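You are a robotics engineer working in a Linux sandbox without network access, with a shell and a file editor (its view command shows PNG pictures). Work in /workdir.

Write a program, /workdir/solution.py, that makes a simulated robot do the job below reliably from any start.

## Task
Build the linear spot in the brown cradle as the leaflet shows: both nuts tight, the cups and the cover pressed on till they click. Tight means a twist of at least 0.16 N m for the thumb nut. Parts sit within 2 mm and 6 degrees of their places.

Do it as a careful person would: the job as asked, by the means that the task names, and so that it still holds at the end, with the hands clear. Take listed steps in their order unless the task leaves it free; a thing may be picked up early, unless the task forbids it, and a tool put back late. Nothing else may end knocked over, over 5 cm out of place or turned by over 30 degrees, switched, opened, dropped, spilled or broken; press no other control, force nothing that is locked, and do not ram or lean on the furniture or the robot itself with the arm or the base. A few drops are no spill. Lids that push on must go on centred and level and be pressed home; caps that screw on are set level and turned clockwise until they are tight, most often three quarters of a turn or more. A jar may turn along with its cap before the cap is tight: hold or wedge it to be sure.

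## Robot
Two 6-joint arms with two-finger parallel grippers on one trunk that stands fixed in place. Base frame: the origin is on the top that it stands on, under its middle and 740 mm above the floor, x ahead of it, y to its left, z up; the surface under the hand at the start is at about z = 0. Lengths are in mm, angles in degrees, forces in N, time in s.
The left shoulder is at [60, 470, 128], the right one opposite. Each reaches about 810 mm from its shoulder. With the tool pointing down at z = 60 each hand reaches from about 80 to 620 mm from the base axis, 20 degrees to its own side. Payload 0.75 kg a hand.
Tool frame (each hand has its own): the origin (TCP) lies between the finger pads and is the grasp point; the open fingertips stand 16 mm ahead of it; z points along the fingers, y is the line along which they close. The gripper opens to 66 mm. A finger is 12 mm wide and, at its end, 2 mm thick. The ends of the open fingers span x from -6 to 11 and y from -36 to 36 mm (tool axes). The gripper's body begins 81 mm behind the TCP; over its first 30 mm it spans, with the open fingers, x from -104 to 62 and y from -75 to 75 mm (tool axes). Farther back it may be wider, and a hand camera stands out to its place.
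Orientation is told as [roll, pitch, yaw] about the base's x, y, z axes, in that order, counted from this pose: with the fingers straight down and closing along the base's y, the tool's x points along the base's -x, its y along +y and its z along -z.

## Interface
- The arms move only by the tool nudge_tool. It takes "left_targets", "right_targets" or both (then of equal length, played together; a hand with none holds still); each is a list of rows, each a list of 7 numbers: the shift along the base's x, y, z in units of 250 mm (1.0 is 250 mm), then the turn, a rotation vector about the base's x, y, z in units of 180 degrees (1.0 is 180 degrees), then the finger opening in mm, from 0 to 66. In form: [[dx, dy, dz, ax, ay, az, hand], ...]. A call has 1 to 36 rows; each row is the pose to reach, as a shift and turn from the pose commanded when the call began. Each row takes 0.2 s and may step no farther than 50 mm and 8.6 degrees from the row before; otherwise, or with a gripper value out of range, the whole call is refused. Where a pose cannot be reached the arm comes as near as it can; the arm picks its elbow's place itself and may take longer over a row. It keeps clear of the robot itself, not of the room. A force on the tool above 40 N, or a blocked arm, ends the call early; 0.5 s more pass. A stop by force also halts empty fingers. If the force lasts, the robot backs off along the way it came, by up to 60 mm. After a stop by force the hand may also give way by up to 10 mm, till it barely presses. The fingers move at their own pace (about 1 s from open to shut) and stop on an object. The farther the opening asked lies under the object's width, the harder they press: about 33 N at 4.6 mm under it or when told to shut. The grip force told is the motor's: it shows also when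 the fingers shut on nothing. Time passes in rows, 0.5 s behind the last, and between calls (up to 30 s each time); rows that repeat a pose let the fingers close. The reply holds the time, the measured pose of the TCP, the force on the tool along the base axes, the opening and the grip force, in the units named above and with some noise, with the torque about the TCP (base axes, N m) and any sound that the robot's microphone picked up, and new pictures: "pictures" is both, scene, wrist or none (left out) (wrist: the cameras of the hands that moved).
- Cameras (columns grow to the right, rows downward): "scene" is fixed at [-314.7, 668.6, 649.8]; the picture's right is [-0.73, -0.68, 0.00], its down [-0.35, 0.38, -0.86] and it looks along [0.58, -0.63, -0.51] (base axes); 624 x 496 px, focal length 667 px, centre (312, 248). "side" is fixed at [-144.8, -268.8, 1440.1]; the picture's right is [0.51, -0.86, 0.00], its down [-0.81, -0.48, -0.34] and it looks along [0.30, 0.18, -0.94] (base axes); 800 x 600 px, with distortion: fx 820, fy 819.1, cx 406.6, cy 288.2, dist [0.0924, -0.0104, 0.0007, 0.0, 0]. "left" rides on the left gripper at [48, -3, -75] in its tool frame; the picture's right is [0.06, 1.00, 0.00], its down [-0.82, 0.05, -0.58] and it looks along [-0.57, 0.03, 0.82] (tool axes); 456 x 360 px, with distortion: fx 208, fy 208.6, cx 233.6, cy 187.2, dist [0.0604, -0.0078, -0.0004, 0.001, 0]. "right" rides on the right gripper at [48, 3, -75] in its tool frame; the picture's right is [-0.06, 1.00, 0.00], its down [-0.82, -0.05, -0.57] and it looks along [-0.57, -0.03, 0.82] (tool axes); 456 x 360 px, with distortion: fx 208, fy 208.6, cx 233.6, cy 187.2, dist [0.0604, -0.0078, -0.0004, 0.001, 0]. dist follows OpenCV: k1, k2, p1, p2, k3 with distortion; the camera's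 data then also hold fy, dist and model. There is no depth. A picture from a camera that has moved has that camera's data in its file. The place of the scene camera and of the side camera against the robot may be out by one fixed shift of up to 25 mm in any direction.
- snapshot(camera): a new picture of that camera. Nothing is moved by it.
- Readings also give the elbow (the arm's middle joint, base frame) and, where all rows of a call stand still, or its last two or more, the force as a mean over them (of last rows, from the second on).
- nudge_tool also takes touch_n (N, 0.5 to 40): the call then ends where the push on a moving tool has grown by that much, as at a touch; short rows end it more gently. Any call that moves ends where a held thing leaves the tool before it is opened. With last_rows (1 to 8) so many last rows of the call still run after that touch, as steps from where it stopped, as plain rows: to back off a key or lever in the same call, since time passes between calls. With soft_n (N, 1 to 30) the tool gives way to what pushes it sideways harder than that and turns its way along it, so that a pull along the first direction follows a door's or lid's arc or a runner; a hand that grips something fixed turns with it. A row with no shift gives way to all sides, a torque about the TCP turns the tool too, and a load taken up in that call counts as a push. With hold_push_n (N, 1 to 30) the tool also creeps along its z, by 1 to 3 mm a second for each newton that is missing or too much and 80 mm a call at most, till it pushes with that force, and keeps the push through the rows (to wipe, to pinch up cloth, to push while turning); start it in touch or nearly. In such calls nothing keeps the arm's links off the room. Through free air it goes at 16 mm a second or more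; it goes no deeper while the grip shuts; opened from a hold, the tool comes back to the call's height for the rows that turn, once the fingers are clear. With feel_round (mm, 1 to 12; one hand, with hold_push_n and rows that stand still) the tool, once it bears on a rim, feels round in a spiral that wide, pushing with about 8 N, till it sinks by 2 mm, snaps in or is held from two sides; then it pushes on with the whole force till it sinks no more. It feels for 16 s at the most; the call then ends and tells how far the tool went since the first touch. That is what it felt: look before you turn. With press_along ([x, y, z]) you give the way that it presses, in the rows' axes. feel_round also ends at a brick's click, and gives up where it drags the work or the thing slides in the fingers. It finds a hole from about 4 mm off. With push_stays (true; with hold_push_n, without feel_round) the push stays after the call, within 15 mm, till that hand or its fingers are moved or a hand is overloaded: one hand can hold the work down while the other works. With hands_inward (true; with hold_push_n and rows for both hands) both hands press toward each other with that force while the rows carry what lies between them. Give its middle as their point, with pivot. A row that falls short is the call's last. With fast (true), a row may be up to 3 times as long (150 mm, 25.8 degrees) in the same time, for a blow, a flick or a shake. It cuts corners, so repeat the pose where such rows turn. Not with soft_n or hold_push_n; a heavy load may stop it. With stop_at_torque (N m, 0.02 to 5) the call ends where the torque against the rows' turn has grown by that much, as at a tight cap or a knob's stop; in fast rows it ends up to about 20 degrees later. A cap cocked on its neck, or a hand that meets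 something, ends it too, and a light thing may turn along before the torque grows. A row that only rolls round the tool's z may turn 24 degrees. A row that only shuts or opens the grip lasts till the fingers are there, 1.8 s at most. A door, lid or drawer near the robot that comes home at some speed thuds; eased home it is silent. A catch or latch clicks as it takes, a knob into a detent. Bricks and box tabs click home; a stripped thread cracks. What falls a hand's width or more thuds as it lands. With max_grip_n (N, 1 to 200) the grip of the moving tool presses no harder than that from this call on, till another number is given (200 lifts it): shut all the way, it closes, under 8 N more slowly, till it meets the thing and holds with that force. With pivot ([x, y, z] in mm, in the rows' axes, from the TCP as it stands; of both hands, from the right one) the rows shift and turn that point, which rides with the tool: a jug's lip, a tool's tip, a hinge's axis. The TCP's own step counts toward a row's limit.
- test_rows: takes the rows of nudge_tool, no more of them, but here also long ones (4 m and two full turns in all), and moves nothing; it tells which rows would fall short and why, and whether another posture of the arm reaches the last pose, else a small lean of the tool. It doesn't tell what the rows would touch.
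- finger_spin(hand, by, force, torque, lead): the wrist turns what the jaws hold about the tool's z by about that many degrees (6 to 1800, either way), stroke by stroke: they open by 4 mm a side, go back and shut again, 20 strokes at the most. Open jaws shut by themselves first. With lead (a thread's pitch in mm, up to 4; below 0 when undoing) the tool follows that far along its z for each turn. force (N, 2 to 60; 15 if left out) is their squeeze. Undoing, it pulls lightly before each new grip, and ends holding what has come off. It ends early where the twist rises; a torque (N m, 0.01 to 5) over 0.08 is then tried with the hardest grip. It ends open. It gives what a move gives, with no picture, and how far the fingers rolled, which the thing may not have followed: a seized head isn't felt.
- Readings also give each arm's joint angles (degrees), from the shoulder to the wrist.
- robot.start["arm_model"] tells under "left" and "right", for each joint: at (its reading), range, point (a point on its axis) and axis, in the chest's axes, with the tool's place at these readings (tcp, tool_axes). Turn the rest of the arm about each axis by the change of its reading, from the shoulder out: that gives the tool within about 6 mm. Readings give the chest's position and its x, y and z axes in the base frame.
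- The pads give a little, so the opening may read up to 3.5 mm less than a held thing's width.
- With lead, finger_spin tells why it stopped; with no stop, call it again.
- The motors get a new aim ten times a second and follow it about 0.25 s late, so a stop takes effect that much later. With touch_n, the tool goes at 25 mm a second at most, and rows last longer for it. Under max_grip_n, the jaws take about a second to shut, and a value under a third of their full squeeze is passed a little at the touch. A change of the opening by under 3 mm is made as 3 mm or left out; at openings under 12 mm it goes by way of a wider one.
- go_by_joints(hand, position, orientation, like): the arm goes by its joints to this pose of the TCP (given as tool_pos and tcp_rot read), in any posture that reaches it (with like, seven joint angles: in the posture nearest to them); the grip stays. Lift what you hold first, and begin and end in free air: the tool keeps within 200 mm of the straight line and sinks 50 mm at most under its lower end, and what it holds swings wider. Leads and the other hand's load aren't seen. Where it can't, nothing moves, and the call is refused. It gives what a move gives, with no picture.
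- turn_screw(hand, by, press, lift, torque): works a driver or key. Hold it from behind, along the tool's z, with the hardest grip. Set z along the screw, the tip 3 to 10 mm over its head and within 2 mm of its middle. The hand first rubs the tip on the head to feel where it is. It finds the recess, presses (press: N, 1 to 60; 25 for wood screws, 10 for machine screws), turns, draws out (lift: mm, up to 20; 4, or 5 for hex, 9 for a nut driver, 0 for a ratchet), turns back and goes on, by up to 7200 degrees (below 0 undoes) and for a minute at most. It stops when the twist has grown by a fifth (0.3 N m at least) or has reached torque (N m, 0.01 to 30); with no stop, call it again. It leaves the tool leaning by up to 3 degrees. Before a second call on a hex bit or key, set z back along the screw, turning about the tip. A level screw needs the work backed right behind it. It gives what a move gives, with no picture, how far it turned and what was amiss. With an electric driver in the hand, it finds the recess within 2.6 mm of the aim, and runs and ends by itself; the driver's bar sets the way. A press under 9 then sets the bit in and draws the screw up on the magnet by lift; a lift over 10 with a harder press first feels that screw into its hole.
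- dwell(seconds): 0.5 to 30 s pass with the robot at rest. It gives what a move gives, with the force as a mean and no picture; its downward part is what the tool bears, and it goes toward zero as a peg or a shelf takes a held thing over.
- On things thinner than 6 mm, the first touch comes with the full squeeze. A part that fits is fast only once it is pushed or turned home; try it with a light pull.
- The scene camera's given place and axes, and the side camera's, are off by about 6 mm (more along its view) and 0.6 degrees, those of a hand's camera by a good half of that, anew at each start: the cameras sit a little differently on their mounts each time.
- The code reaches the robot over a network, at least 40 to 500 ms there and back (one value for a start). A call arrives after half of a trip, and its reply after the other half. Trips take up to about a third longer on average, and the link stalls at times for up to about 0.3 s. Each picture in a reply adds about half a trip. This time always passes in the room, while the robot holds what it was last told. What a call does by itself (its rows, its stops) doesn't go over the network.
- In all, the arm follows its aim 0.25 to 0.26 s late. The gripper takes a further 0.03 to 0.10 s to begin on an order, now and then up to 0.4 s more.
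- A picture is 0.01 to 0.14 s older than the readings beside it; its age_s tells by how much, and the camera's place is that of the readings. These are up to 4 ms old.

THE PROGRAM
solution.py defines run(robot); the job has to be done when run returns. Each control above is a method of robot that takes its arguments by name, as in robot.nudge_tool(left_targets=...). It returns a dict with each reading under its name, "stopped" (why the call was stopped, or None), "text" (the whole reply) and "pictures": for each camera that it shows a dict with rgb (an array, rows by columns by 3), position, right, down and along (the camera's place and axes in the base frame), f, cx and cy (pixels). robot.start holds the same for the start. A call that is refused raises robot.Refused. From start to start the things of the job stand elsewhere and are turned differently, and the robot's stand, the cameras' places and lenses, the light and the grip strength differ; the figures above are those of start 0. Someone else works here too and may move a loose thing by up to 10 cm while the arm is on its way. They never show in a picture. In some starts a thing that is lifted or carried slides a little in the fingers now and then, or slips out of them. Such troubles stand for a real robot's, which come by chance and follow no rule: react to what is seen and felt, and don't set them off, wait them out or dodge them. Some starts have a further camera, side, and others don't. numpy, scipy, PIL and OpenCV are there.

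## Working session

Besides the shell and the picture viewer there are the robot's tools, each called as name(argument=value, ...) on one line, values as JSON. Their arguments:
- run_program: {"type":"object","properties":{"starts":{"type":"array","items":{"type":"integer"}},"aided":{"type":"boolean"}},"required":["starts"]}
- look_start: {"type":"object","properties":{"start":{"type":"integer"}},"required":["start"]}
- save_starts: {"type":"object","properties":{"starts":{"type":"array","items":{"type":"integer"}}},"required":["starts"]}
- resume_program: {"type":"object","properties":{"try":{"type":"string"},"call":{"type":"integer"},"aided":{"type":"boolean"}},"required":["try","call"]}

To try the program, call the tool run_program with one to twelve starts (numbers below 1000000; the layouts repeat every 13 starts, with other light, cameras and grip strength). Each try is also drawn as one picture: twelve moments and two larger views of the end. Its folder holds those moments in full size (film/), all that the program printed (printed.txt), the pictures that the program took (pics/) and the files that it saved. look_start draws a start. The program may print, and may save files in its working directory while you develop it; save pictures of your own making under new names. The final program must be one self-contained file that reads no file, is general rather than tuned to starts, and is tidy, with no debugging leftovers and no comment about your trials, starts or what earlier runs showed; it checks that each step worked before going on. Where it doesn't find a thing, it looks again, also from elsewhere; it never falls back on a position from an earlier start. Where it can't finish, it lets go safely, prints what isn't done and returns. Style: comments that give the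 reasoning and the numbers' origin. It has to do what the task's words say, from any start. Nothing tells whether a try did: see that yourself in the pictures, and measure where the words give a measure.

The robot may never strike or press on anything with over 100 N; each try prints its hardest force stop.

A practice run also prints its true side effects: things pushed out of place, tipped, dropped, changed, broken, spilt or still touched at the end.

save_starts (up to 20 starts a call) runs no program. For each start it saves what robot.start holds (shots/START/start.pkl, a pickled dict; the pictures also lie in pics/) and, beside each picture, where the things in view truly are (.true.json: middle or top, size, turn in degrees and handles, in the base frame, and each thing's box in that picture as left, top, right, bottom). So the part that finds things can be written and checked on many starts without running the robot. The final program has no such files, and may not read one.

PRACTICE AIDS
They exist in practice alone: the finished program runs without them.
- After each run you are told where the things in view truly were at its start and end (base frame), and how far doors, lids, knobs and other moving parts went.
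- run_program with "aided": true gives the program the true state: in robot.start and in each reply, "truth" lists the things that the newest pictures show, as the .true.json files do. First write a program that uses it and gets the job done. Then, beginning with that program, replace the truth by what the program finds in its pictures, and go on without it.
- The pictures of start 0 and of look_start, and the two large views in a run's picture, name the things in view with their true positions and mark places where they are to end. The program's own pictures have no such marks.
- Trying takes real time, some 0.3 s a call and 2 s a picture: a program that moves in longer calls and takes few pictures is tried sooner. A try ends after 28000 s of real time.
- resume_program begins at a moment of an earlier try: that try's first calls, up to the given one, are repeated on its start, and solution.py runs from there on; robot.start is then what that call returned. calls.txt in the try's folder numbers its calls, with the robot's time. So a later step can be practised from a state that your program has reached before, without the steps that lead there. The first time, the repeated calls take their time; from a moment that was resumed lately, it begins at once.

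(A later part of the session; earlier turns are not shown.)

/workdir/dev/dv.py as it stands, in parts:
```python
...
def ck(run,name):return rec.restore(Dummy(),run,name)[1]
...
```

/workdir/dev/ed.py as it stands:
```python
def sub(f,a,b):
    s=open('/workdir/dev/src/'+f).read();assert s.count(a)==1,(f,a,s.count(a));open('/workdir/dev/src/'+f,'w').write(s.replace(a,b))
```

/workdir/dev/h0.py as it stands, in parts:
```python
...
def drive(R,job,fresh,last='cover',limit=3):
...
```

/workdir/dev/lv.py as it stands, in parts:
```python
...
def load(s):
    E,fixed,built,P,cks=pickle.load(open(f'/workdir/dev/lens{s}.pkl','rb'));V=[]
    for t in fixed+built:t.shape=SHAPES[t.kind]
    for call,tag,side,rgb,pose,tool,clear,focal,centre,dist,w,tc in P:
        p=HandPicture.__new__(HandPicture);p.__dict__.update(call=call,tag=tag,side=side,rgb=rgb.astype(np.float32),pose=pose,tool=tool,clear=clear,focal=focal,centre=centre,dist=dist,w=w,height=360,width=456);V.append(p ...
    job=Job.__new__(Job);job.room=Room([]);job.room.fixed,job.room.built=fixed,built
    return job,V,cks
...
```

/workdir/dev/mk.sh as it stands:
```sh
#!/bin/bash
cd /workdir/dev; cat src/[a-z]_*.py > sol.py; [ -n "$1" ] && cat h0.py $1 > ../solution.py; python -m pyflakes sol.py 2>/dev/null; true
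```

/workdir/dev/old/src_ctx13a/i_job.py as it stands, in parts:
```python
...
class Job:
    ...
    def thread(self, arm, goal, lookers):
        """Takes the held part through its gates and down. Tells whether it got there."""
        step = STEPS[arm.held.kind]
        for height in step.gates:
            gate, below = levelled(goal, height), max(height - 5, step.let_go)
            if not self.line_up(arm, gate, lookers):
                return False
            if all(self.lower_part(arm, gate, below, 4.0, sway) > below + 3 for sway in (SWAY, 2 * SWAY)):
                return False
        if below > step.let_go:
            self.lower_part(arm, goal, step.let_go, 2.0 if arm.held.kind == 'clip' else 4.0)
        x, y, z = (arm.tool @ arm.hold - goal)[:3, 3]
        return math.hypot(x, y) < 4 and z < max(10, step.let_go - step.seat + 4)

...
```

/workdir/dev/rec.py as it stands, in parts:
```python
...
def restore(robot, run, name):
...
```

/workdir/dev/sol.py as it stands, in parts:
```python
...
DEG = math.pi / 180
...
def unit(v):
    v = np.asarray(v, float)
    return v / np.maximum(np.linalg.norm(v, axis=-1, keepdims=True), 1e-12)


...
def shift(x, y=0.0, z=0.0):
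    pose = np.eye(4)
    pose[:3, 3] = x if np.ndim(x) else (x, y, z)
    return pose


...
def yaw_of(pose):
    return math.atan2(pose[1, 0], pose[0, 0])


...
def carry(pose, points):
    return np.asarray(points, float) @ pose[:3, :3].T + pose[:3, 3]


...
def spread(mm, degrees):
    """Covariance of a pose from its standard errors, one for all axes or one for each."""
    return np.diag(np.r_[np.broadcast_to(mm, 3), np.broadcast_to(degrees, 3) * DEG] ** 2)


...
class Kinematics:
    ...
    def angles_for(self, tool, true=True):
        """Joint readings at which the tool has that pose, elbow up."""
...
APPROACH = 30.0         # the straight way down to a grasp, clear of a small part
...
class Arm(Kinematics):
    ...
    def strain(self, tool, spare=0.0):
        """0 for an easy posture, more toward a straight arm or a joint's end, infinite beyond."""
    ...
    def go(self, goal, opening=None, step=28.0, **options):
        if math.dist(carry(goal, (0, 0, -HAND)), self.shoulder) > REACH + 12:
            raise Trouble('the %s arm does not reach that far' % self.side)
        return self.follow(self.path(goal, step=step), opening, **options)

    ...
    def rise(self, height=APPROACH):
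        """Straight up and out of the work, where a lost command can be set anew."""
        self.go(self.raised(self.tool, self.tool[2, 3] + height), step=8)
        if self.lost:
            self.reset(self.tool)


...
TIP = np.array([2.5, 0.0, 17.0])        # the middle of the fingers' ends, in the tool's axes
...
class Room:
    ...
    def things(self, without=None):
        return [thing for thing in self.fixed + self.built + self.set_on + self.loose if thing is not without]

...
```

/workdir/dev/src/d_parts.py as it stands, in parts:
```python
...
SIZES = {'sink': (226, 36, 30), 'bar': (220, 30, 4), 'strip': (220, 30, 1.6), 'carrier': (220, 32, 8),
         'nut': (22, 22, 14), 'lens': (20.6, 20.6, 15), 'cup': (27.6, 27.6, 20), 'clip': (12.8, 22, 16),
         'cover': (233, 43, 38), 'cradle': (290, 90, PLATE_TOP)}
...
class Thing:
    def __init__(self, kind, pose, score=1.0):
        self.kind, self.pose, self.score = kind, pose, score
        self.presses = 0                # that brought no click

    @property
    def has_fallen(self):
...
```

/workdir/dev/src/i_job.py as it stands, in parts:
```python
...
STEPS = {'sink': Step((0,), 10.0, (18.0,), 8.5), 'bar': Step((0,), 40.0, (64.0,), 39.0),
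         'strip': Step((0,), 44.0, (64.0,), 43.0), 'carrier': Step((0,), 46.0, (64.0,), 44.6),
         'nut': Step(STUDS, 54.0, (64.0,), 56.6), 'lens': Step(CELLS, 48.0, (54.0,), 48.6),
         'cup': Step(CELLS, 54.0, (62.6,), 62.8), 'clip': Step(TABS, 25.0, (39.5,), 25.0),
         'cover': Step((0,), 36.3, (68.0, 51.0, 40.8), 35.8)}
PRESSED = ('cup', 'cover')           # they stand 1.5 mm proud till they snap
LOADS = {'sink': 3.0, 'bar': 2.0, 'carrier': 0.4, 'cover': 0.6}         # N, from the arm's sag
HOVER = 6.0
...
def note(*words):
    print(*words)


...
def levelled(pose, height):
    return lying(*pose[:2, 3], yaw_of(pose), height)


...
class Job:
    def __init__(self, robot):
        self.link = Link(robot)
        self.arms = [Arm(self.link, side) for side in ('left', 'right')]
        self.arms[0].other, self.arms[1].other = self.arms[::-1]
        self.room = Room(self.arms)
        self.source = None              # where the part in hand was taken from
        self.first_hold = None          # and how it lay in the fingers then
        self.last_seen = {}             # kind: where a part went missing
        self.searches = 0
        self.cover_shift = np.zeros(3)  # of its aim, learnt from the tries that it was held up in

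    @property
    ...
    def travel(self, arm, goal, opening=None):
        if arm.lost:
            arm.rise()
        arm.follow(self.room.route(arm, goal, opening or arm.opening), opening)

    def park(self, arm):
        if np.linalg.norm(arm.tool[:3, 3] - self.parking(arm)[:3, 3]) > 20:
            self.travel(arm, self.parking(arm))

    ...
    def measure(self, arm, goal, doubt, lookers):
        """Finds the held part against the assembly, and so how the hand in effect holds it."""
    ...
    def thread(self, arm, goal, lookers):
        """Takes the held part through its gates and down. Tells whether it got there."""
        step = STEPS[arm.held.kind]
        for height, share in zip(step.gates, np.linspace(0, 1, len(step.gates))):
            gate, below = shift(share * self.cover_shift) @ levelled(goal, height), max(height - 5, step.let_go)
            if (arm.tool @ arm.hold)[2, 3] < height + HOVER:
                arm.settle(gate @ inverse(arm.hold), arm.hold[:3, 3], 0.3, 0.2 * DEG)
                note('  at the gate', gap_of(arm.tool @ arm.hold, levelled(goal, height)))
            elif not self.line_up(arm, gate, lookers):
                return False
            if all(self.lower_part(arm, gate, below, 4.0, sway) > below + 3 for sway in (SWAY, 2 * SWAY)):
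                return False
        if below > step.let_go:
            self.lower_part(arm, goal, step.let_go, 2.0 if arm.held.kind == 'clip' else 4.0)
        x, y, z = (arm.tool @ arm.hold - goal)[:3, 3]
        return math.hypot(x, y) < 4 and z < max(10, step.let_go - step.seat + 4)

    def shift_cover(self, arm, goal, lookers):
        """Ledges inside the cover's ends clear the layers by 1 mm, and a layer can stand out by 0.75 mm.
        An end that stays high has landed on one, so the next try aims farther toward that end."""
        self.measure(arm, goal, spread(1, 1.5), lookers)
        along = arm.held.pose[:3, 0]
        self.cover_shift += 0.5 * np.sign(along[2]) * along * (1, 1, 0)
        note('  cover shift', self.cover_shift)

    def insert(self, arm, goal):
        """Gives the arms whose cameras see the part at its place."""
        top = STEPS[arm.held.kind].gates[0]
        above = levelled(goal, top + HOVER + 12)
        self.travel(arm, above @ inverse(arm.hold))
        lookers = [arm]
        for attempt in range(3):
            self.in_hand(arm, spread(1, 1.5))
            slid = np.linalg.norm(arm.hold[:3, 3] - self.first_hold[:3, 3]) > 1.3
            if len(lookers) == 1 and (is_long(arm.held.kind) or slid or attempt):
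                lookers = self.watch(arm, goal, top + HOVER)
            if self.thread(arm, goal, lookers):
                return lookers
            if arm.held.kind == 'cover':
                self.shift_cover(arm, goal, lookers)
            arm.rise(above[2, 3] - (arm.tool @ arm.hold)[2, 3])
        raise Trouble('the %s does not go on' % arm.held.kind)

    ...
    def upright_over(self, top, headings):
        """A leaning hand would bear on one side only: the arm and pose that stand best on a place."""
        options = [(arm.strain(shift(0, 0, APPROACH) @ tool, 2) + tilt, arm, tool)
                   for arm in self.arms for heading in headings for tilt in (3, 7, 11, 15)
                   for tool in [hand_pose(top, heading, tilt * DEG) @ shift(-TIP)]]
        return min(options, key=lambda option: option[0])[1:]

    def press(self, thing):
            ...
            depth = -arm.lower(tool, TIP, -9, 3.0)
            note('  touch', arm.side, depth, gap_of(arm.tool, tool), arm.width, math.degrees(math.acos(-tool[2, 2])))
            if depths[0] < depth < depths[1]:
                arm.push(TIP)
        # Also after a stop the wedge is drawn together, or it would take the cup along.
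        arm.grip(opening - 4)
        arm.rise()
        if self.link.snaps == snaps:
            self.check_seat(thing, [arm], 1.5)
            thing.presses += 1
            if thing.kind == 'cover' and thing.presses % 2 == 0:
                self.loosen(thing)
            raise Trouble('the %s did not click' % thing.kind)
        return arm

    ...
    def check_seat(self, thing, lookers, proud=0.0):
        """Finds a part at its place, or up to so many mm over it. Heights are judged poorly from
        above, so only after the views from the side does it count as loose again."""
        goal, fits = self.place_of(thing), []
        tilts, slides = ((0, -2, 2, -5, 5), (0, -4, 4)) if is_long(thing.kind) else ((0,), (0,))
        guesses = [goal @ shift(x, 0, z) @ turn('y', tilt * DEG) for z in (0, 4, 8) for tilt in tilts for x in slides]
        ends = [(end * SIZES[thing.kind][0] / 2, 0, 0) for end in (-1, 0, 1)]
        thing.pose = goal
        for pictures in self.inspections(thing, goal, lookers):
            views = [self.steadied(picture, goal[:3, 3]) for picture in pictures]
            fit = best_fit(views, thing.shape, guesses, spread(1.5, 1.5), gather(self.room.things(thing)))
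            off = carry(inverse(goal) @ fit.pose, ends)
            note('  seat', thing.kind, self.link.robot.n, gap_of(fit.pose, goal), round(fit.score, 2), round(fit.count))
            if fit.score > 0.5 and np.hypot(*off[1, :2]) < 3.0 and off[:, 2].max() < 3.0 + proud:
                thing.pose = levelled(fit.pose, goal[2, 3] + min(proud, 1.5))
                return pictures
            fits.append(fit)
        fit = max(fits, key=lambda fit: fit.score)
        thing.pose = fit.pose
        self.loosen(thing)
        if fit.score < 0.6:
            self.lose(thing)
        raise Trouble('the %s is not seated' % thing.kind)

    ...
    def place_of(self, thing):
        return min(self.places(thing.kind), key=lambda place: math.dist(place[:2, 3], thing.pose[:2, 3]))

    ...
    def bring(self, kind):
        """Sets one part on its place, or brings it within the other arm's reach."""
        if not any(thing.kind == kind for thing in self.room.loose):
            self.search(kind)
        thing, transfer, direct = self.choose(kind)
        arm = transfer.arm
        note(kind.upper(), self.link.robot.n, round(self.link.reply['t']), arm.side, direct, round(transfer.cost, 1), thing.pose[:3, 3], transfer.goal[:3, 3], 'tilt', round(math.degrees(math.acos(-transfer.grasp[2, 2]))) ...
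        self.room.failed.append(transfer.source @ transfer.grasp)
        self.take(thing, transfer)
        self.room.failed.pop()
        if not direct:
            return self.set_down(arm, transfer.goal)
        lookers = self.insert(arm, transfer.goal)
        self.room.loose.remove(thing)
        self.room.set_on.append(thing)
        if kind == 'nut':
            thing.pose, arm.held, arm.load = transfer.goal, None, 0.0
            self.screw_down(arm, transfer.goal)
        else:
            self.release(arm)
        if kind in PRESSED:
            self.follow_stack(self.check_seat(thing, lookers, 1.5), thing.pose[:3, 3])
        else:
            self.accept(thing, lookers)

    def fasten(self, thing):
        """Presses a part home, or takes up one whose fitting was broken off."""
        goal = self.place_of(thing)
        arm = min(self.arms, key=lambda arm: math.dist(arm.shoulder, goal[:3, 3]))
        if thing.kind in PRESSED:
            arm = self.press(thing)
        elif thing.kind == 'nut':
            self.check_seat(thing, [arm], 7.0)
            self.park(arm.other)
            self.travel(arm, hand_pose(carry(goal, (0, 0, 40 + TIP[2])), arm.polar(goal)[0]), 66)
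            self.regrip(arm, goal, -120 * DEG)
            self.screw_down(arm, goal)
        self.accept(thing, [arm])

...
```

resume_program(try="055_start77", call=1156)

```text
start 77: the program ran to its end; ended at 3513 s after 153 calls; force stops 0; side effects: ls cover is still touched; picture: runs/061_start77/film.png
truly, at the start (base frame, mm): heat sink middle [215.0, 444.0, 27.0], turned 71.0 degrees; copper bar middle [334.0, 358.0, 16.0], turned -95.0 degrees; led strip middle [407.0, 367.0, 15.0], turned -86.0 degrees; lens carrier middle [573.0, 397.0, 4.0], turned 178.0 degrees; spring clip middle [197.0, -359.0, 8.0], turned 12.0 degrees; spring clip middle [279.0, -480.0, 8.0], turned 129.0 degrees; cell lens middle [211.0, 188.0, 8.0], turned -48.0 degrees; cell lens middle [518.0, 80.0, 8.0], turned -157.0 degrees; cell lens middle [446.0, -41.0, 8.0], turned 111.0 degrees; cell lens middle [159.0, 96.0, 8.0], turned 125.0 degrees; cell lens middle [263.0, -2.0, 8.0], turned -92.0 degrees; thumb nut middle [326.0, -254.0, 7.0], turned 56.0 degrees; thumb nut middle [446.0, 141.0, 7.0], turned 119.0 degrees; glare cup middle [338.0, -310.0, 10.0], turned 16.0 degrees; glare cup middle [447.0, 44.0, 10.0], turned -126.0 degrees; glare cup middle [275.0, -85.0, 10.0], turned 83.0 degrees
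truly, at the end (base frame, mm): heat sink middle [380.0, 40.0, 37.0], turned 90.0 degrees; copper bar middle [381.0, 40.0, 42.0], turned -90.0 degrees; led strip middle [380.0, 41.0, 45.0], turned -90.0 degrees; lens carrier middle [380.0, 40.0, 50.0], turned 90.0 degrees; spring clip middle [380.0, 181.0, 33.0], turned 90.0 degrees; spring clip middle [381.0, -100.0, 33.0], turned -90.0 degrees; cell lens middle [380.0, 8.0, 55.0], turned 159.0 degrees; cell lens middle [380.0, 40.0, 55.0], turned 89.0 degrees; thumb nut middle [380.0, -58.0, 61.0], turned 145.0 degrees; thumb nut middle [380.0, 138.0, 61.0], turned -3.0 degrees; glare cup middle [380.0, 8.0, 64.0], turned 30.0 degrees; glare cup middle [380.0, 72.0, 64.0], turned 144.0 degrees; glare cup middle [381.0, 104.0, 64.0], turned 77.0 degrees; glare cup middle [380.0, -24.0, 64.0], turned -176.0 degrees; glare cup middle [380.0, 40.0, 64.0], turned -49.0 degrees; spot cover middle [382.0, 40.0, 104.0], turned -90.0 degrees
built 18 troubles {'cover': 1} t 3513 real 716
```

```bash
cd /workdir/dev; grep -v "aligned\|pushed" ../runs/061_start77/out.txt | cut -c1-150 | head -70
```

```text
CHECKPOINT 1156 1156
COVER 1156 3098 right True 2.4 [ 531.14 -223.16    0.2 ] [386.38  45.62  36.3 ] tilt 29 9.0
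  refit cover [-0.23 -0.31  1.07 -0.11  0.   -0.03] 0.97 267
  refit cover [ 0.13 -0.14 -0.01  0.16  0.03 -0.02] 1.0 275
  at grasp [ 0.36 -0.92 -0.06  0.82  0.56 -0.26]
  in hand [-0.03 -0.01  0.05 -0.14  0.06  0.06] 1.0 257 42.2
  in hand [-0.04 -0.02  0.04 -0.01 -0.   -0.02] 0.98 257 42.2
  in hand [ 0.01  0.08  0.03  0.01 -0.   -0.01] 0.98 255 42.2
  measured [ 0.03  0.05 -0.1   0.02  0.02  0.05] 0.97 off [ 1.48  1.08  8.64 -0.19 -0.63  0.16]
  settled 1179 [-0.75 -0.42  0.  ]
  measured [ 0.09 -0.14  0.01 -0.15 -0.05 -0.05] 0.98 off [ 1.17 -1.61  8.7  -0.92 -0.58 -0.08]
  settled 1183 [-0.1  -0.09 -0.  ]
  lowered to 63.0 1188 [-0.55  0.75 -5.31  0.37  0.6  -0.07] [-0.1, -0.1, -0.9]
  measured [ 0.01 -0.01 -0.   -0.01  0.02 -0.02] 0.94 off [ 1.5  -1.18  4.97 -0.45 -0.39 -0.31]
  settled 1192 [ 0.62 -0.34 -0.23]
  measured [ 0.05  0.02 -0.02  0.01 -0.01 -0.01] 0.96 off [ 1.11 -0.07  6.18 -0.17 -0.4   0.21]
  settled 1198 [-0.23  0.09  0.16]
  lowered to 46.0 1202 [-0.79  0.32 -5.53  0.42  0.67  0.05] [-0.6, -0.4, -0.2]
  at the gate [ 0.66 -0.52  4.69  0.3   0.27 -0.15]
  lowered to 35.8 1210 [ 0.05 -0.72  0.78  0.83  0.66 -0.06] [-1.2, -2.5, 0.0]
  lowered to 35.8 1215 [-0.12  0.25 -1.04  1.11  0.68 -0.04] [0.9, 0.6, 3.2]
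  measured [ 0.55 -0.06  0.42 -0.2  -1.96 -0.  ] 0.97 off [ 0.46  0.12  3.89  0.77 -1.22 -0.08]
  cover shift [-0.   0.5  0. ]
  in hand [ 0.07  0.11 -0.05  0.18 -0.04  0.07] 0.97 262 42.2
  measured [-0.04  0.   -0.04 -0.03  0.02  0.03] 0.97 off [ 2.35 -0.77  8.25 -0.48 -0.82  0.14]
  settled 1223 [ 0.41 -0.14 -0.06]
  measured [-0.07  0.06 -0.    0.04  0.07 -0.  ] 0.97 off [ 0.66 -0.22  7.7  -0.27 -0.33  0.05]
  settled 1225 [ 0.35 -0.14 -0.05]
  lowered to 63.0 1229 [-0.8   1.11 -6.47  0.62  0.82  0.1 ] [0.0, 0.1, 0.0]
  measured [ 0.13 -0.09  0.04 -0.03 -0.1  -0.04] 0.94 off [ 1.38 -1.4   5.58 -0.43 -0.48 -0.27]
  settled 1234 [-0.12 -0.5  -0.07]
  measured [-0.02 -0.03  0.   -0.05  0.01  0.  ] 0.96 off [ 0.99 -0.79  6.31 -0.42 -0.49  0.09]
  settled 1236 [-0.18 -0.4  -0.06]
  lowered to 46.0 1240 [-0.63  1.11 -4.92  0.59  0.51  0.03] [-0.9, -1.2, -1.2]
  at the gate [ 0.43 -0.88  5.26  0.61 -0.15 -0.1 ]
  lowered to 35.8 1255 [-0.15 -1.12  0.69  1.56 -0.26  0.06] [3.9, -0.1, 0.8]
  lowered to 35.8 1260 [-0.12 -0.57  0.02  2.39 -0.64 -0.17] [1.1, -1.8, 1.2]
  measured [ 0.04 -0.03  0.07 -0.09 -0.32 -0.03] 0.98 off [ 0.48 -0.53  4.61  2.21 -0.93 -0.15]
  cover shift [-0.  1.  0.]
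  in hand [ 0.07 -0.02 -0.05 -0.05 -0.02  0.04] 0.95 264 42.2
  measured [-0.09 -0.05  0.06 -0.12  0.03 -0.03] 0.98 off [ 2.34 -1.76  6.37 -0.61 -0.45  0.16]
  settled 1268 [0.73 0.04 0.04]
  measured [ 0.04  0.07 -0.05  0.09 -0.01  0.04] 0.98 off [ 0.39  0.44  4.6   0.09 -0.03  0.02]
  settled 1271 [-0.32 -0.3   0.06]
  lowered to 63.0 1275 [-1.16  1.33 -5.74  0.66  0.96  0.15] [0.5, 0.8, -0.7]
  measured [-0.02 -0.01  0.04  0.05  0.03 -0.03] 0.94 off [ 0.27 -1.91  4.01 -0.12 -0.19 -0.27]
  settled 1279 [-0.72 -0.45  0.1 ]
  measured [ 0.07 -0.02 -0.02 -0.01 -0.02  0.  ] 0.94 off [ 1.08 -1.33  5.63 -0.1  -0.4  -0.08]
  settled 1282 [-0.32 -0.2  -0.08]
  lowered to 46.0 1286 [-0.7   1.5  -6.37  1.02  0.72  0.15] [-1.2, -1.8, -1.0]
  at the gate [ 0.44 -1.02  3.19  1.13 -0.02 -0.07]
  lowered to 35.8 1300 [-0.88 -0.99  0.22  2.24 -0.25 -0.09] [3.1, -1.7, 4.7]
  lowered to 35.8 1306 [-0.55 -1.    0.16  2.84 -0.7  -0.03] [1.2, 0.0, 2.2]
  measured [-0.14 -0.07  0.16 -0.16 -0.07 -0.08] 0.99 off [ 0.43 -1.05  4.83  2.6  -0.75 -0.09]
  cover shift [-0.01  1.5   0.  ]
Traceback (most recent call last):
  File "solution.py", line 12, in adv
    try:advance(self,kind)
        ~~~~~~~^^^^^^^^^^^
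  File "/workdir/runs/061_start77/sol.py", line 2116, in advance
    self.bring(kind)
    ~~~~~~~~~~^^^^^^
  File "/workdir/runs/061_start77/sol.py", line 2086, in bring
    lookers = self.insert(arm, transfer.goal)
  File "/workdir/runs/061_start77/sol.py", line 1865, in insert
    raise Trouble('the %s does not go on' % arm.held.kind)
sol.Trouble: the cover does not go on

   real 716 cpu 5
Traceback (most recent call last):
```

```bash
cd /workdir/dev
for d in ../runs/055_start*; do echo "$(basename $d)"; grep -h '^BAR\|^STRIP\|^CARRIER\|lowered to 39\|lowered to 43\|lowered to 44\|seat bar\|seat strip\|seat carrier' $d/out.txt | cut -c1-100 | sed 's/\(^[A-Z]* [0-9]* [0-9]* [a-z]*\).*tilt/\1 tilt/' | grep -v "^[A-Z]" | paste - - ; done; grep -n "truth" rec.py | head; sed -n 1,60p rec.py; python - <<'E'
import json,glob
print(json.load(open(glob.glob('/workdir/shots/0/pics/*.true.json')[0]))['things'][0])
E
```

```text
055_start65
  lowered to 39.0 201 [-0.31 -0.83  0.53 -1.31  2.36 -0.04] [-1.2, 0.0, -3.6]	  seat bar 208 [ 0.36 -0.52 -0.62 -0.26 -0.07  0.16] 0.93 131
  lowered to 43.0 250 [0.61 0.41 1.   0.78 1.41 0.03] [2.3, -4.9, 1.5]	  seat strip 257 [-0.82 -0.16 -0.11 -0.29 -0.06  0.2 ] 0.97 81
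  lowered to 44.6 296 [-0.79 -0.22  0.49 -1.2   1.71 -0.13] [1.6, -1.6, 1.2]	  seat carrier 303 [ 0.9   0.75  0.25 -0.08  0.11 -0.08] 1.0 382
055_start66
  lowered to 39.0 183 [ 1.15  0.62  3.   -1.09  1.67  0.03] [1.9, -2.5, 0.5]	  seat bar 190 [-0.15 -0.75 -0.21 -0.16 -0.01  0.15] 0.94 142
  lowered to 43.0 227 [ 0.85  0.53  2.37 -1.06  1.75  0.01] [0.7, -1.2, 2.1]	  seat strip 234 [-1.06  0.56  0.78 -0.75  0.12 -0.  ] 0.96 72
  lowered to 44.6 280 [ 0.57  0.26  0.24 -0.73  1.66 -0.05] [2.1, -2.6, 0.9]	  seat carrier 287 [-0.48 -0.02  0.36  0.11  0.1   0.13] 0.96 350
055_start67
  lowered to 39.0 185 [ 1.03  1.02  3.81 -1.09  1.24 -0.09] [4.0, -5.8, 1.6]	  seat bar 192 [ 0.02 -0.68  0.03  0.18  0.2  -0.05] 0.93 137
  lowered to 43.0 239 [-0.13 -0.37  0.47 -1.65  1.69  0.  ] [1.9, -3.3, 1.7]	  seat strip 246 [ 0.69  1.08  0.67  0.4  -0.54 -0.52] 0.88 49
  lowered to 44.6 293 [ 0.62 -0.38  0.54  1.4   1.32  0.02] [3.8, 4.7, 4.5]	  seat carrier 300 [ 0.53 -0.37  0.83  0.3   0.1  -0.04] 0.98 377
055_start68
  lowered to 39.0 215 [ 0.54  0.72  0.46 -0.55  0.97  0.01] [1.3, -1.1, -0.2]	  seat bar 222 [-0.83 -0.6   0.37 -0.39  0.06 -0.09] 0.92 155
  lowered to 43.0 266 [-0.02  0.07  2.2  -1.47  1.9   0.04] [-0.4, 1.5, 0.9]	  seat strip 273 [-2.69  1.17  2.2   1.16 -0.29  0.21] 0.81 74
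  lowered to 44.6 315 [ 0.22  0.28  0.09 -1.91  1.44  0.06] [2.3, -1.4, 3.0]	  seat carrier 322 [ 0.03  0.53  0.88  0.12 -0.06  0.02] 0.99 375
055_start69
  lowered to 39.0 189 [ 0.73  1.06  4.19 -1.03  1.66 -0.03] [0.6, 1.2, -0.9]	  seat bar 196 [ 1.34 -0.53 -0.13  0.13  0.13  0.17] 0.92 141
  lowered to 43.0 231 [ 0.53  0.42  4.07 -1.    1.08  0.07] [-0.3, 1.5, 2.1]	  seat strip 238 [-0.26 -0.44  0.59  0.11  0.3  -0.37] 0.86 86
  lowered to 44.6 281 [-0.49 -0.15  0.21 -1.73  1.51  0.09] [2.7, -4.7, 2.6]	  seat carrier 288 [ 0.52  0.71 -0.05 -0.36  0.25 -0.22] 0.99 386
055_start70
  lowered to 39.0 188 [ 0.1  -0.02  2.34 -0.42  1.97 -0.2 ] [-0.2, 0.7, -1.7]	  seat bar 195 [ 0.33  0.28 -1.04 -0.46  0.36 -0.55] 0.97 139
  lowered to 43.0 237 [-0.05  0.42  1.73  0.23  1.56 -0.09] [0.2, -0.3, 1.4]	  seat strip 244 [ 0.21  0.56 -0.15 -0.52  0.09 -0.06] 0.96 98
  lowered to 44.6 288 [ 0.94  0.21 -0.   -1.21  1.11  0.05] [3.6, -5.8, 4.0]	  seat carrier 295 [-0.28 -0.09  0.2   0.16  0.03 -0.16] 0.93 358
055_start71
  lowered to 39.0 187 [ 0.48  0.45  3.67 -0.6   1.39 -0.05] [1.3, -1.8, -1.7]	  seat bar 194 [-0.28  0.7  -0.27 -0.35  0.3  -0.24] 0.97 127
  lowered to 43.0 233 [ 0.52  0.44  1.89 -0.78  1.76  0.05] [2.4, -4.4, 1.7]	  seat strip 240 [-0.47 -0.22  0.22  0.23 -0.09 -0.17] 0.92 51
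  lowered to 44.6 289 [ 0.73  0.45  0.08 -0.56  1.39 -0.11] [1.3, -3.4, 1.3]	  seat carrier 296 [-1.06 -0.33  0.14  0.11  0.02  0.15] 0.93 348
055_start72
  lowered to 39.0 184 [ 0.65  0.46  3.33 -1.54  1.75 -0.19] [0.8, -1.3, 0.6]	  seat bar 191 [-0.34 -1.5  -0.56 -0.61 -0.22 -0.19] 0.96 147
  lowered to 43.0 228 [ 0.11  0.08  3.77  0.41  1.51 -0.04] [2.1, -3.6, 4.8]	  seat strip 235 [-0.36  1.15  1.01 -1.13 -0.1  -0.01] 0.86 82
  lowered to 44.6 278 [ 0.34  0.55  0.64 -1.52  1.43 -0.06] [1.2, -1.3, 2.0]	  seat carrier 285 [-0.43 -0.21  0.94  0.28  0.03  0.  ] 0.94 354
055_start73
  lowered to 39.0 198 [-0.71 -0.7   0.89 -1.78  1.9  -0.04] [1.6, -2.8, -0.9]	  seat bar 205 [ 0.96  0.1   0.53 -0.67  0.06 -0.27] 0.88 159
  lowered to 43.0 247 [-0.24  0.29  2.   -1.67  1.42  0.12] [1.0, -1.1, -0.5]	  seat strip 254 [ 0.97 -0.4   1.43 -0.27 -0.77  0.01] 0.8 58
  lowered to 44.6 298 [ 0.32  0.22  0.9  -1.21  1.42  0.11] [2.5, -4.5, 0.7]	  seat carrier 305 [-0.3   0.39  0.41  0.17  0.23  0.12] 0.86 374
055_start75
  lowered to 39.0 191 [ 0.2   0.27  3.21 -0.76  1.36 -0.08] [3.7, -5.3, 2.0]	  seat bar 198 [-0.04  0.32  0.46 -0.23  0.14 -0.25] 0.93 158
  lowered to 43.0 237 [ 0.2   0.2   0.83 -1.06  1.78  0.01] [-0.8, 1.4, -1.1]	  seat strip 244 [-0.15  0.2   1.37 -0.15 -0.43  0.42] 0.95 67
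  lowered to 44.6 285 [ 0.19  0.21  0.93 -1.94  1.29  0.01] [1.8, -1.1, -0.5]	  seat carrier 292 [-0.14 -0.15  0.59  0.21  0.    0.08] 0.97 357
055_start76
  lowered to 39.0 187 [ 1.02  0.62  3.33 -0.52  1.51 -0.06] [2.0, -3.1, 0.8]	  seat bar 194 [-0.5  -1.09 -0.29 -0.86 -0.09  0.05] 0.96 133
  lowered to 43.0 228 [0.39 0.55 1.13 0.9  2.02 0.09] [2.9, -4.9, 5.0]	  seat strip 235 [-0.67 -0.72  0.55 -0.32  0.08 -0.21] 0.99 44
  lowered to 44.6 282 [ 0.33  0.16  0.54 -1.46  1.49  0.05] [1.9, -2.6, 1.9]	  seat carrier 289 [ 0.07  0.68  0.86 -0.3   0.04 -0.13] 0.85 385
055_start77
  lowered to 39.0 194 [ 0.38  0.23  1.02 -1.27  1.91 -0.13] [4.1, -5.2, 3.3]	  seat bar 201 [-0.56 -0.39  0.64 -0.66 -0.1  -0.14] 0.98 144
  lowered to 43.0 239 [ 0.5   0.25  1.26 -1.32  1.86  0.01] [2.7, -4.0, 3.6]	  seat strip 246 [-0.41 -0.09  1.32 -0.15 -0.4   0.05] 0.94 70
  lowered to 44.6 287 [ 0.3  -0.13  1.32 -1.8   1.63  0.03] [0.0, 1.1, 1.9]	  seat carrier 294 [-0.82  0.29  0.2   0.04  0.09 -0.09] 0.96 364
17:            odd = {k: v for k, v in rep.items() if k not in s.first and k not in ('stopped', 'pictures', 'text', 'truth') and 'allow a turn' not in k and 'mean force' not in k}
import pickle, time as _time, glob, numpy as np, traceback, io
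np.set_printoptions(suppress=True, precision=2, linewidth=170, legacy="1.25")
class Rec:
    """Wraps the robot: logs every call, saves checkpoints."""
    def __init__(s, robot, base=0):
        s._r = robot; s.start = robot.start; s.Refused = robot.Refused; s.log = []; s.tag = ''; s.base = base; s.first = dict(robot.start)
    def __getattr__(s, name):
        if name.startswith('_'): raise AttributeError(name)
        f = getattr(s._r, name)
        def call(**kw):
            t = _time.time()
            try: rep = f(**kw)
            except s.Refused as e:
                print('REFUSED', s.n, name, e); raise
            s.log.append((s.tag, name, kw, dict(rep), _time.time() - t))
            if rep.get('stopped'): print('STOP', s.n, s.tag, rep['stopped'])
            odd = {k: v for k, v in rep.items() if k not in s.first and k not in ('stopped', 'pictures', 'text', 'truth') and 'allow a turn' not in k and 'mean force' not in k}
            if odd: print('  #', s.n, odd)
            return rep
        return call
    @property
    def n(s): return s.base + len(s.log)
    def save(s): pickle.dump((s.first, s.log, s.base), open('log.pkl', 'wb'))
    def keep(s, name, state):
        class P(pickle.Pickler):
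            def persistent_id(self, o): return 'robot' if o is s else None
        with open(f'ck_{name}.pkl', 'wb') as f: P(f).dump((s.n, s.first, state))
        print('CHECKPOINT', name, s.n)
def restore(robot, run, name):
    R = Rec(robot)
    class U(pickle.Unpickler):
        def persistent_load(self, p): return R
    R.base, R.first, state = U(open(sorted(glob.glob(f'/workdir/runs/{run}*'))[0] + f'/ck_{name}.pkl', 'rb')).load()
    if hasattr(state,"room") and not hasattr(state.room,"failed"): state.room.failed=[]
    if hasattr(state,"room") and not hasattr(state.room,"set_on"): state.room.set_on=[]
    for a in getattr(state,"arms",[]): a.__dict__.setdefault("drag",0.0)
    return R, state
{'name': 'heat sink', 'centre': [77.0, 219.0, 27.0], 'size': [270.0, 36.0, 54.0], 'yaw': 77.0, 'tilt': 0, 'foot_top_z': [0.0, 54.0], 'box': [192, 276, 302, 383]}
```

```bash
cd /workdir/dev; grep -n "def hand_balls" -B12 -A22 src/c_arm.py; grep -h "sink at" ../runs/055_start*/out.txt | awk '{gsub(/[\[\]]/,"");print $3}' | sort -n | awk '{a[NR]=$1}END{print a[1],a[int(NR*.1)],a[int(NR/2)],a[int(NR*.9)],a[NR]}'; for d in ../runs/055_start*; do grep -h "sink at" $d/out.txt | awk '{gsub(/[\[\]]/,"");printf "%s ",$3}'; echo; done
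```

```text
23-
24-def moved(pose, balls):
25-    return np.c_[carry(pose, balls[:, :3]), balls[:, 3]]
26-
27-
28-def finger_hulls(opening):
29-    """Blade and knuckle of each finger, with points along the edges since the lens bends them."""
30-    part = np.linspace(0, 1, 8)[:, None, None, None]
31-    hulls = [(corners + (0, opening / 2, 0)) * (1, sign, 1) for sign in (1, -1) for corners in (BLADE, KNUCKLE)]
32-    return [(hull[:, None] * part + hull[None] * (1 - part)).reshape(-1, 3) for hull in hulls]
33-
34-
35:def hand_balls(opening):
36-    """The blades' three long edges as points, the knuckles and the body as balls."""
37-    part = np.array([0, 0.1, 0.2, 0.35, 0.5, 0.7, 1])[:, None]
38-    finger = np.vstack([BLADE[a] + part * (BLADE[b] - BLADE[a]) for a, b in ((0, 6), (1, 5), (2, 3))])
39-    finger = np.vstack([np.c_[finger, np.zeros(len(finger))], (0, 22, -58, 24)]) + (0, opening / 2, 0, 0)
40-    return np.vstack([finger, finger * (1, -1, 1, 1), BODY])
41-
42-
43-def arm_balls(frames):
44-    """Base column, upper arm and forearm."""
45-    shoulder, elbow, wrist = (frames[joint][:3, 3] for joint in (1, 2, 4))
46-    links = ((shoulder * (1, 1, 0), shoulder, 80, 3), (shoulder, elbow, 62, 6), (elbow, wrist, 45, 7))
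47-    return np.vstack([np.c_[np.linspace(a, b, count), np.full(count, radius)] for a, b, radius, count in links])
48-
49-
50-class Kinematics:
51-    def __init__(self, side, start):
52-        self.side = side
53-        self.sign = 1 if side == 'left' else -1
54-        self.shoulder = np.array([60.0, 470.0 * self.sign, 128.0])
55-        self.errors = np.zeros(18)
56-        self.other = self.table_colour = None
57-        self.mount = inverse(self.read_pose(start)) @ Picture(start['pictures'][side]).told
-1.39 -0.48 0.23 0.94 1.87
0.06 0. 0.46 0.39 -0.12 -0.18 -0.19 -0.5 -0.46 -0.14 -1.33 -0.45 -0.64 -0.83 -0.26 0.05 0.5 -1.39 
-0.21 -0.25 -0.25 -0.29 -0.7 -0.05 -0.3 -0.41 -0.17 0.12 0.29 0.32 0.47 0.2 0.22 -0.36 1.05 0.03 0.24 
0.06 -0.42 -0.3 -0.25 0.1 -0.05 0.24 0.08 0.03 0.35 -0.07 -0.22 -0.48 -0.57 -0.71 -0.69 0.8 -1.07 -0.43 
0.47 0.37 1.59 1.12 1.03 0.88 0.73 0.79 0.69 0.98 0.89 0.31 0.44 0.23 0.65 0.74 1.24 1.33 1.53 
-0.08 -0.42 -0.51 -0.24 0.39 0.6 0.51 0.59 0.69 0.34 0.18 0.24 0.15 0.32 0.24 0.07 0.88 -0.07 0.81 
-0.31 -0.1 0.37 0.22 0.9 0.7 1.04 0.94 0.87 0.68 1.08 0.72 0.17 -0.22 0.02 -0.01 1.71 0.09 0.33 
0.13 -0.06 -0.48 -0.21 0.76 0.71 0.9 0.81 1.07 0.94 1.13 0.75 0.24 0.05 -0.03 -0.2 1.32 -0.35 0.54 
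-0.07 0.07 0.67 0.48 0.07 0.55 0.71 0.47 1.15 1.06 0.95 0.16 0.92 1.12 0.8 0.75 1.87 -0.03 0.52 
0.14 0.53 0.51 0.35 0.5 0.66 0.45 0.86 0.3 0.33 
0.4 0.09 -0.02 0.01 0.22 0.53 0.53 0.22 0.6 0.33 0.3 0.09 0.72 
0.19 -0.54 -0.4 -0.5 -0.05 -0.19 -0.18 -0.28 -0.28 -0.58 -0.13 -0.09 -0.48 -0.57 -0.7 -0.55 0.76 -0.73 -0.15 
-0.1 0.12 -0.08 -0.14 0.68 0.84 0.55 0.36 0.58 0.51 0.94 0.72 0.33 0.95 0.31 0.35 1.51 -0.04 
```

```bash
cd /workdir/dev; sed -n 1,22p src/c_arm.py; grep -n "def press" -A36 src/i_job.py | head -5
```

```text
# --------------------------------------------------------------------------------------
# The arm's geometry. Link lengths are those that reproduce the pose readings from the joint
# readings. The true arm differs from the read one by 18 constant errors, fitted anew in each run.
# --------------------------------------------------------------------------------------
UPPER_ARM, FOREARM, HAND = np.array([59.55, 0.0, 300.0]), 300.0, 199.75
LINKS = (('z', shift(0)), ('y', shift(0)), ('y', shift(UPPER_ARM)),
         ('z', shift(0)), ('y', shift(0, 0, FOREARM)), ('z', shift(0, 0, HAND)))
FINGERS_DOWN = np.diag([-1.0, 1.0, -1.0, 1.0])
# Standard errors before any picture: shoulder pose, joint zeros, camera mount (task's figures).
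ARM_DOUBT = np.r_[2, 2, 3, np.array([0.4, 0.4, 0.2, 1, 1, 1, 3, 3, 3]) * DEG, 4, 4, 4, [0.3 * DEG] * 3]

# A finger's outline, triangulated from the hand's camera (tool axes; y from the pad outward).
BLADE = np.array([(7.3, 2.2, 17.3), (7.3, 0.2, 17.3), (-2.3, 0.2, 16.5), (-20, 4.7, -40),
                  (-26, 6.3, -60), (25, 8, -50), (21, 21, -40)])
KNUCKLE = np.array([(20.5, 12, -36), (20.5, 45, -36), (25, 8, -50), (-26, 6.3, -60), (-26, 90, -60)])
# Balls (x, y, z, radius) that fill the gripper's body as the task gives it: rail, camera, housing, wrist.
BODY = np.array([(0, -52, -98, 27), (0, 0, -100, 36), (0, 52, -98, 27), (44, 0, -92, 20), (-45, 0, -108, 30),
                 (-78, 0, -108, 31), (-70, 0, -138, 33), (0, 0, -145, 45), (0, 0, -190, 45)], float)
GLOBE = unit([(x, y, z) for x in range(-2, 3) for y in range(-2, 3) for z in range(-2, 3) if x or y or z])

465:    def press(self, thing):
466-        """Both fingertips press till it snaps: on the cover beside its middle hole, and in a cup
467-        as a wedge, which centres itself 6 mm deep where fingertips on the rim would tip it."""
468-        goal = self.place_of(thing)
469-        if thing.kind == 'cup':
```

```bash
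cd /workdir/dev; for s in 65 77 67 68 66 69 70 71 72 76; do echo == $s; grep -h "seat cover\|TROUBLE.*cover\|^  touch.* 28\.[0-9] " ../runs/055_start$s/out.txt | cut -c1-120; done
cat > /tmp/e.py <<'E'
from ed import sub
sub('i_job.py','''    def shift_cover(self, arm, goal, lookers):
        """Ledges inside the cover's ends clear the layers by 1 mm, and a layer can stand out by 0.75 mm.
        An end that stays high has landed on one, so the next try aims farther toward that end."""
        self.measure(arm, goal, spread(1, 1.5), lookers)
        along = arm.held.pose[:3, 0]
        self.cover_shift += 0.5 * np.sign(along[2]) * along * (1, 1, 0)
        note('  cover shift', self.cover_shift)

''','')
sub('i_job.py','''            if arm.held.kind == 'cover':
                self.shift_cover(arm, goal, lookers)
''','')
sub('i_job.py','''        self.cover_shift = np.zeros(3)  # of its aim, learnt from the tries that it was held up in
''','')
sub('i_job.py','''        for height, share in zip(step.gates, np.linspace(0, 1, len(step.gates))):
            gate, below = shift(share * self.cover_shift) @ levelled(goal, height), max(height - 5, step.let_go)
''','''        for height in step.gates:
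            gate, below = levelled(goal, height), max(height - 5, step.let_go)
''')
sub('i_job.py','(68.0, 51.0, 40.8), 35.8)','(68.0, 51.0, 44.0), 37.0)')
sub('i_job.py',"""PRESSED = ('cup', 'cover')           # they stand 1.5 mm proud till they snap
""","""# These stand 1.5 mm proud till they snap; the cover more while one of its ends rests on a layer.
PRESSED = {'cup': 1.5, 'cover': 4.5}
""")
sub('i_job.py','''            self.check_seat(thing, [arm], 1.5)
            thing.presses += 1
            if thing.kind == 'cover' and thing.presses % 2 == 0:
''','''            self.check_seat(thing, [arm], PRESSED[thing.kind])
            thing.presses += 1
            if thing.kind == 'cover' and thing.presses % 4 == 0:
''')
sub('i_job.py','self.check_seat(thing, lookers, 1.5), thing','self.check_seat(thing, lookers, PRESSED[kind]), thing')
sub('i_job.py','''                thing.pose = levelled(fit.pose, goal[2, 3] + min(proud, 1.5))
''','''                thing.pose = levelled(fit.pose, goal[2, 3] + min(proud, 1.5))
                thing.slope = fit.pose[2, 0] * thing.pose[:3, 0]
''')
sub('d_parts.py','''        self.presses = 0                # that brought no click
''','''        self.presses = 0                # that brought no click
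        self.slope = np.zeros(3)        # at its place: toward the higher end, in radians
''')
sub('i_job.py','''    def press(self, thing):
''','''    def shove(self, thing):
        """Ledges inside the cover's ends clear the layers by 1 mm, which is also the layers' play. An end
        that stays high has landed on one, and drops when the free cover is pushed its way. Shut fingers
        do that 8 mm under the other end's top, aiming 4 mm beyond the touch: about 3 N."""
        goal, way = self.place_of(thing), unit(thing.slope)
        end = carry(goal, (0, 0, 31.5)) - way * SIZES['cover'][0] / 2
        arm, tool = self.upright_over(end, yaw_of(goal) + np.array([90, -90]) * DEG)
        beside = shift(-14 * way) @ tool
        self.park(arm.other)
        self.travel(arm, shift(0, 0, APPROACH) @ beside, 0)
        for pose, step in ((beside, 6), (tool, 1.5), (beside, 4)):
            arm.go(pose, step=step)
            note('  shoved', arm.side, way, carry(arm.tool, TIP) - end, self.link.reply[arm.side + '_wrist_force'])
        arm.rise()

    def press(self, thing):
''')
sub('i_job.py','''        if thing.kind in PRESSED:
            arm = self.press(thing)
''','''        # An end on the bar, the lowest layer, makes the cover slope by 0.6 degrees.
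        if thing.kind == 'cover' and np.linalg.norm(thing.slope) > 0.35 * DEG:
            self.shove(thing)
        if thing.kind in PRESSED:
            arm = self.press(thing)
''')
E
PYTHONPATH=.:$PYTHONPATH python /tmp/e.py
cat > y2.py <<'E'
def run(robot):
  R,job=restore(robot,'055_start77','1156');job.link.reply=robot.start
  for t in job.room.things():t.presses=0;t.slope=np.zeros(3)
  for t in job.room.built:t.pose[2,3]=STEPS[t.kind].seat
  drive(R,job,False,limit=2)
E
./mk.sh y2.py; cat > t56.py <<'E'
from dv import *
job=ck('055_start77','1156')
for c in ((380,40),(380,-60),(330,-10)):
  for s in(1,-1):
    end=np.array([c[0]+6,c[1]+s*116.5,67.8]);arm,tool=job.upright_over(end,np.array([0,180])*DEG)
    b=shift(0,s*14,0)@tool
    print(c,s,arm.side,[round(arm.strain(p),2) for p in(tool,b,shift(0,0,30)@b)],round(math.degrees(math.acos(-tool[2,2]))),arm.angles_for(tool)/DEG)
E
python t56.py
```

```text
== 65
  seat cover 1266 [ 1.41 -0.36  3.84 -0.3  -0.18 -0.04] 0.95 422
  touch left -9.369720556083422 [-1.21  0.03 -9.33 -0.46 -0.58 -0.01] 28.1 2.996240762907056
  seat cover 1282 [ 1.27 -0.12  3.96 -0.25  0.12 -0.19] 1.0 291
TROUBLE 1282 the cover did not click
  seat cover 1295 [ 1.27 -0.14  4.23 -0.17  0.13 -0.23] 0.99 288
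  seat cover 1297 [ 0.9   0.55  4.05 -0.22 -0.01 -0.25] 0.99 242
TROUBLE 1297 the cover did not click
  seat cover 1320 [ 1.34 -0.36  4.2  -0.27  0.07 -0.25] 1.0 286
TROUBLE 1320 the cover did not click
  touch left -7.538955957555245 [ 0.11 -0.74 -7.56 -0.42 -0.24 -0.02] 28.3 3.0144146652055235
  seat cover 1333 [ 1.3  -0.47  4.09 -0.29  0.11 -0.25] 0.99 288
== 77
  seat cover 1220 [ 0.18 -0.09  3.51 -0.36 -1.21 -0.3 ] 0.95 458
  seat cover 1223 [ 0.08  0.57  3.24 -0.05 -1.23 -0.32] 0.98 246
  seat cover 1226 [-0.    0.18  3.34 -0.26 -1.29 -0.5 ] 0.99 285
TROUBLE 1226 the cover is not seated
  seat cover 1293 [-1.39 -1.03  2.7  -0.97 -1.08 -0.31] 0.92 443
  seat cover 1296 [-1.41 -0.1   3.35 -0.27 -1.28 -0.22] 1.0 284
  seat cover 1299 [-1.03  0.25  3.2  -0.11 -1.23 -0.08] 0.99 246
TROUBLE 1299 the cover is not seated
  seat cover 1373 [-0.73 -0.05  3.03  0.18 -1.13 -0.04] 0.9 499
  seat cover 1376 [-0.78  0.14  3.23 -0.33 -1.28 -0.29] 1.0 284
  seat cover 1379 [-1.04 -0.09  3.15  0.03 -1.25  0.14] 0.99 254
TROUBLE 1379 the cover is not seated
  seat cover 1455 [-1.05 -0.93  3.03 -1.35 -1.25 -0.08] 0.94 436
  seat cover 1458 [-1.03  0.2   3.27 -0.27 -1.27 -0.18] 0.99 284
  seat cover 1461 [-1.16 -0.22  3.25  0.04 -1.27  0.12] 0.99 256
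== 67
  seat cover 1200 [ 0.71 -0.27  2.53 -0.23  0.69  0.37] 0.98 438
  touch right -0.48575246842065667 [-0.82 -0.41 -0.42 -0.54  0.83  0.04] 28.1 3.0139248285690408
  seat cover 1233 [ 0.37  0.79  1.57  0.16  0.36 -0.19] 1.0 225
TROUBLE 1233 the cover did not click
  touch right 0.1946175925168916 [-0.55 -0.17  0.24 -0.25  0.54 -0.05] 28.1 3.0215625464576497
  seat cover 1255 [-0.13  0.09  0.1  -0.27  0.09 -0.04] 1.0 184
== 68
  seat cover 1229 [-0.45  0.5   2.21 -0.33  0.59  0.24] 0.93 474
  touch left -0.6808870369686133 [-0.59  0.38 -0.64  0.01  0.37 -0.04] 28.0 3.004191206503485
  seat cover 1257 [-0.98  0.65  1.75 -0.12  1.03  0.1 ] 0.99 265
TROUBLE 1257 the cover did not click
  seat cover 1279 [-1.06  0.66 -0.18 -0.37  0.16  0.16] 1.0 231
== 66
  seat cover 1186 [ 0.07 -0.2   1.47 -0.23  0.07  0.26] 0.98 463
  touch left 0.15789472788752335 [ 0.17  1.13  0.18  0.36  0.86 -0.03] 28.1 2.995845737115475
  seat cover 1203 [ 0.21 -0.39 -0.23 -0.45  0.06  0.22] 0.99 243
== 69
  seat cover 1221 [ 0.4   0.29  1.24  0.36 -0.07  0.02] 0.98 530
  touch right 0.40150151867948125 [-0.8  -0.04  0.46 -0.49  0.65 -0.  ] 28.1 3.0138260807335997
  seat cover 1243 [-0.47  0.19  0.28 -0.32  0.08 -0.3 ] 1.0 203
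== 70
  seat cover 1239 [ 0.54 -0.22  1.26  0.03 -0.11  0.12] 0.98 420
  touch right 0.40757152644577843 [-0.58 -0.96  0.46 -0.1   0.6  -0.03] 28.1 3.024483655700006
  seat cover 1261 [ 0.01  0.49  0.06 -0.05 -0.07  0.13] 1.0 217
== 71
  seat cover 1230 [ 0.44  0.7   1.42 -0.15 -0.09 -0.11] 0.97 527
  seat cover 1257 [-0.25  0.96  0.1  -0.02 -0.04 -0.29] 1.0 221
== 72
  seat cover 1210 [ 0.24 -0.46  1.28  0.22 -0.01  0.14] 0.98 515
  touch left 0.31589991264642947 [-0.29  1.09  0.34  0.39  0.44 -0.22] 28.1 2.995520049955116
  seat cover 1230 [-0.02 -0.44  0.06 -0.34  0.02 -0.99] 1.0 252
== 76
  seat cover 1204 [ 0.44  1.28  1.51  0.21 -0.01  0.18] 0.97 432
  touch left -0.11949320401875241 [-1.27  0.6  -0.04  0.02  0.35 -0.02] 28.1 2.990991082236255
  seat cover 1222 [ 0.39  1.49  0.05 -0.23 -0.05 -0.28] 1.0 263
(380, 40) 1 left [0.0, 0.0, 0.0] 3 [-45.25  21.05  88.9    1.7   67.69 -45.46]
(380, 40) -1 right [0.0, 0.0, 0.0] 3 [51.77 33.25 69.58 -6.32 78.4  54.2 ]
(380, -60) 1 left [0.03, 0.0, 0.02] 3 [-53.05  36.28  63.37   1.87  78.31 -52.87]
(380, -60) -1 right [0.0, 0.0, 0.0] 3 [43.48 19.05 92.77 -6.11 69.01 46.3 ]
(330, -10) 1 left [0.0, 0.0, 0.0] 3 [-54.25  22.05  87.35   2.05  68.62 -54.55]
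(330, -10) -1 right [0.0, 0.0, 0.0] 3 [52.81 19.72 91.88 -6.52 69.7  55.77]
```

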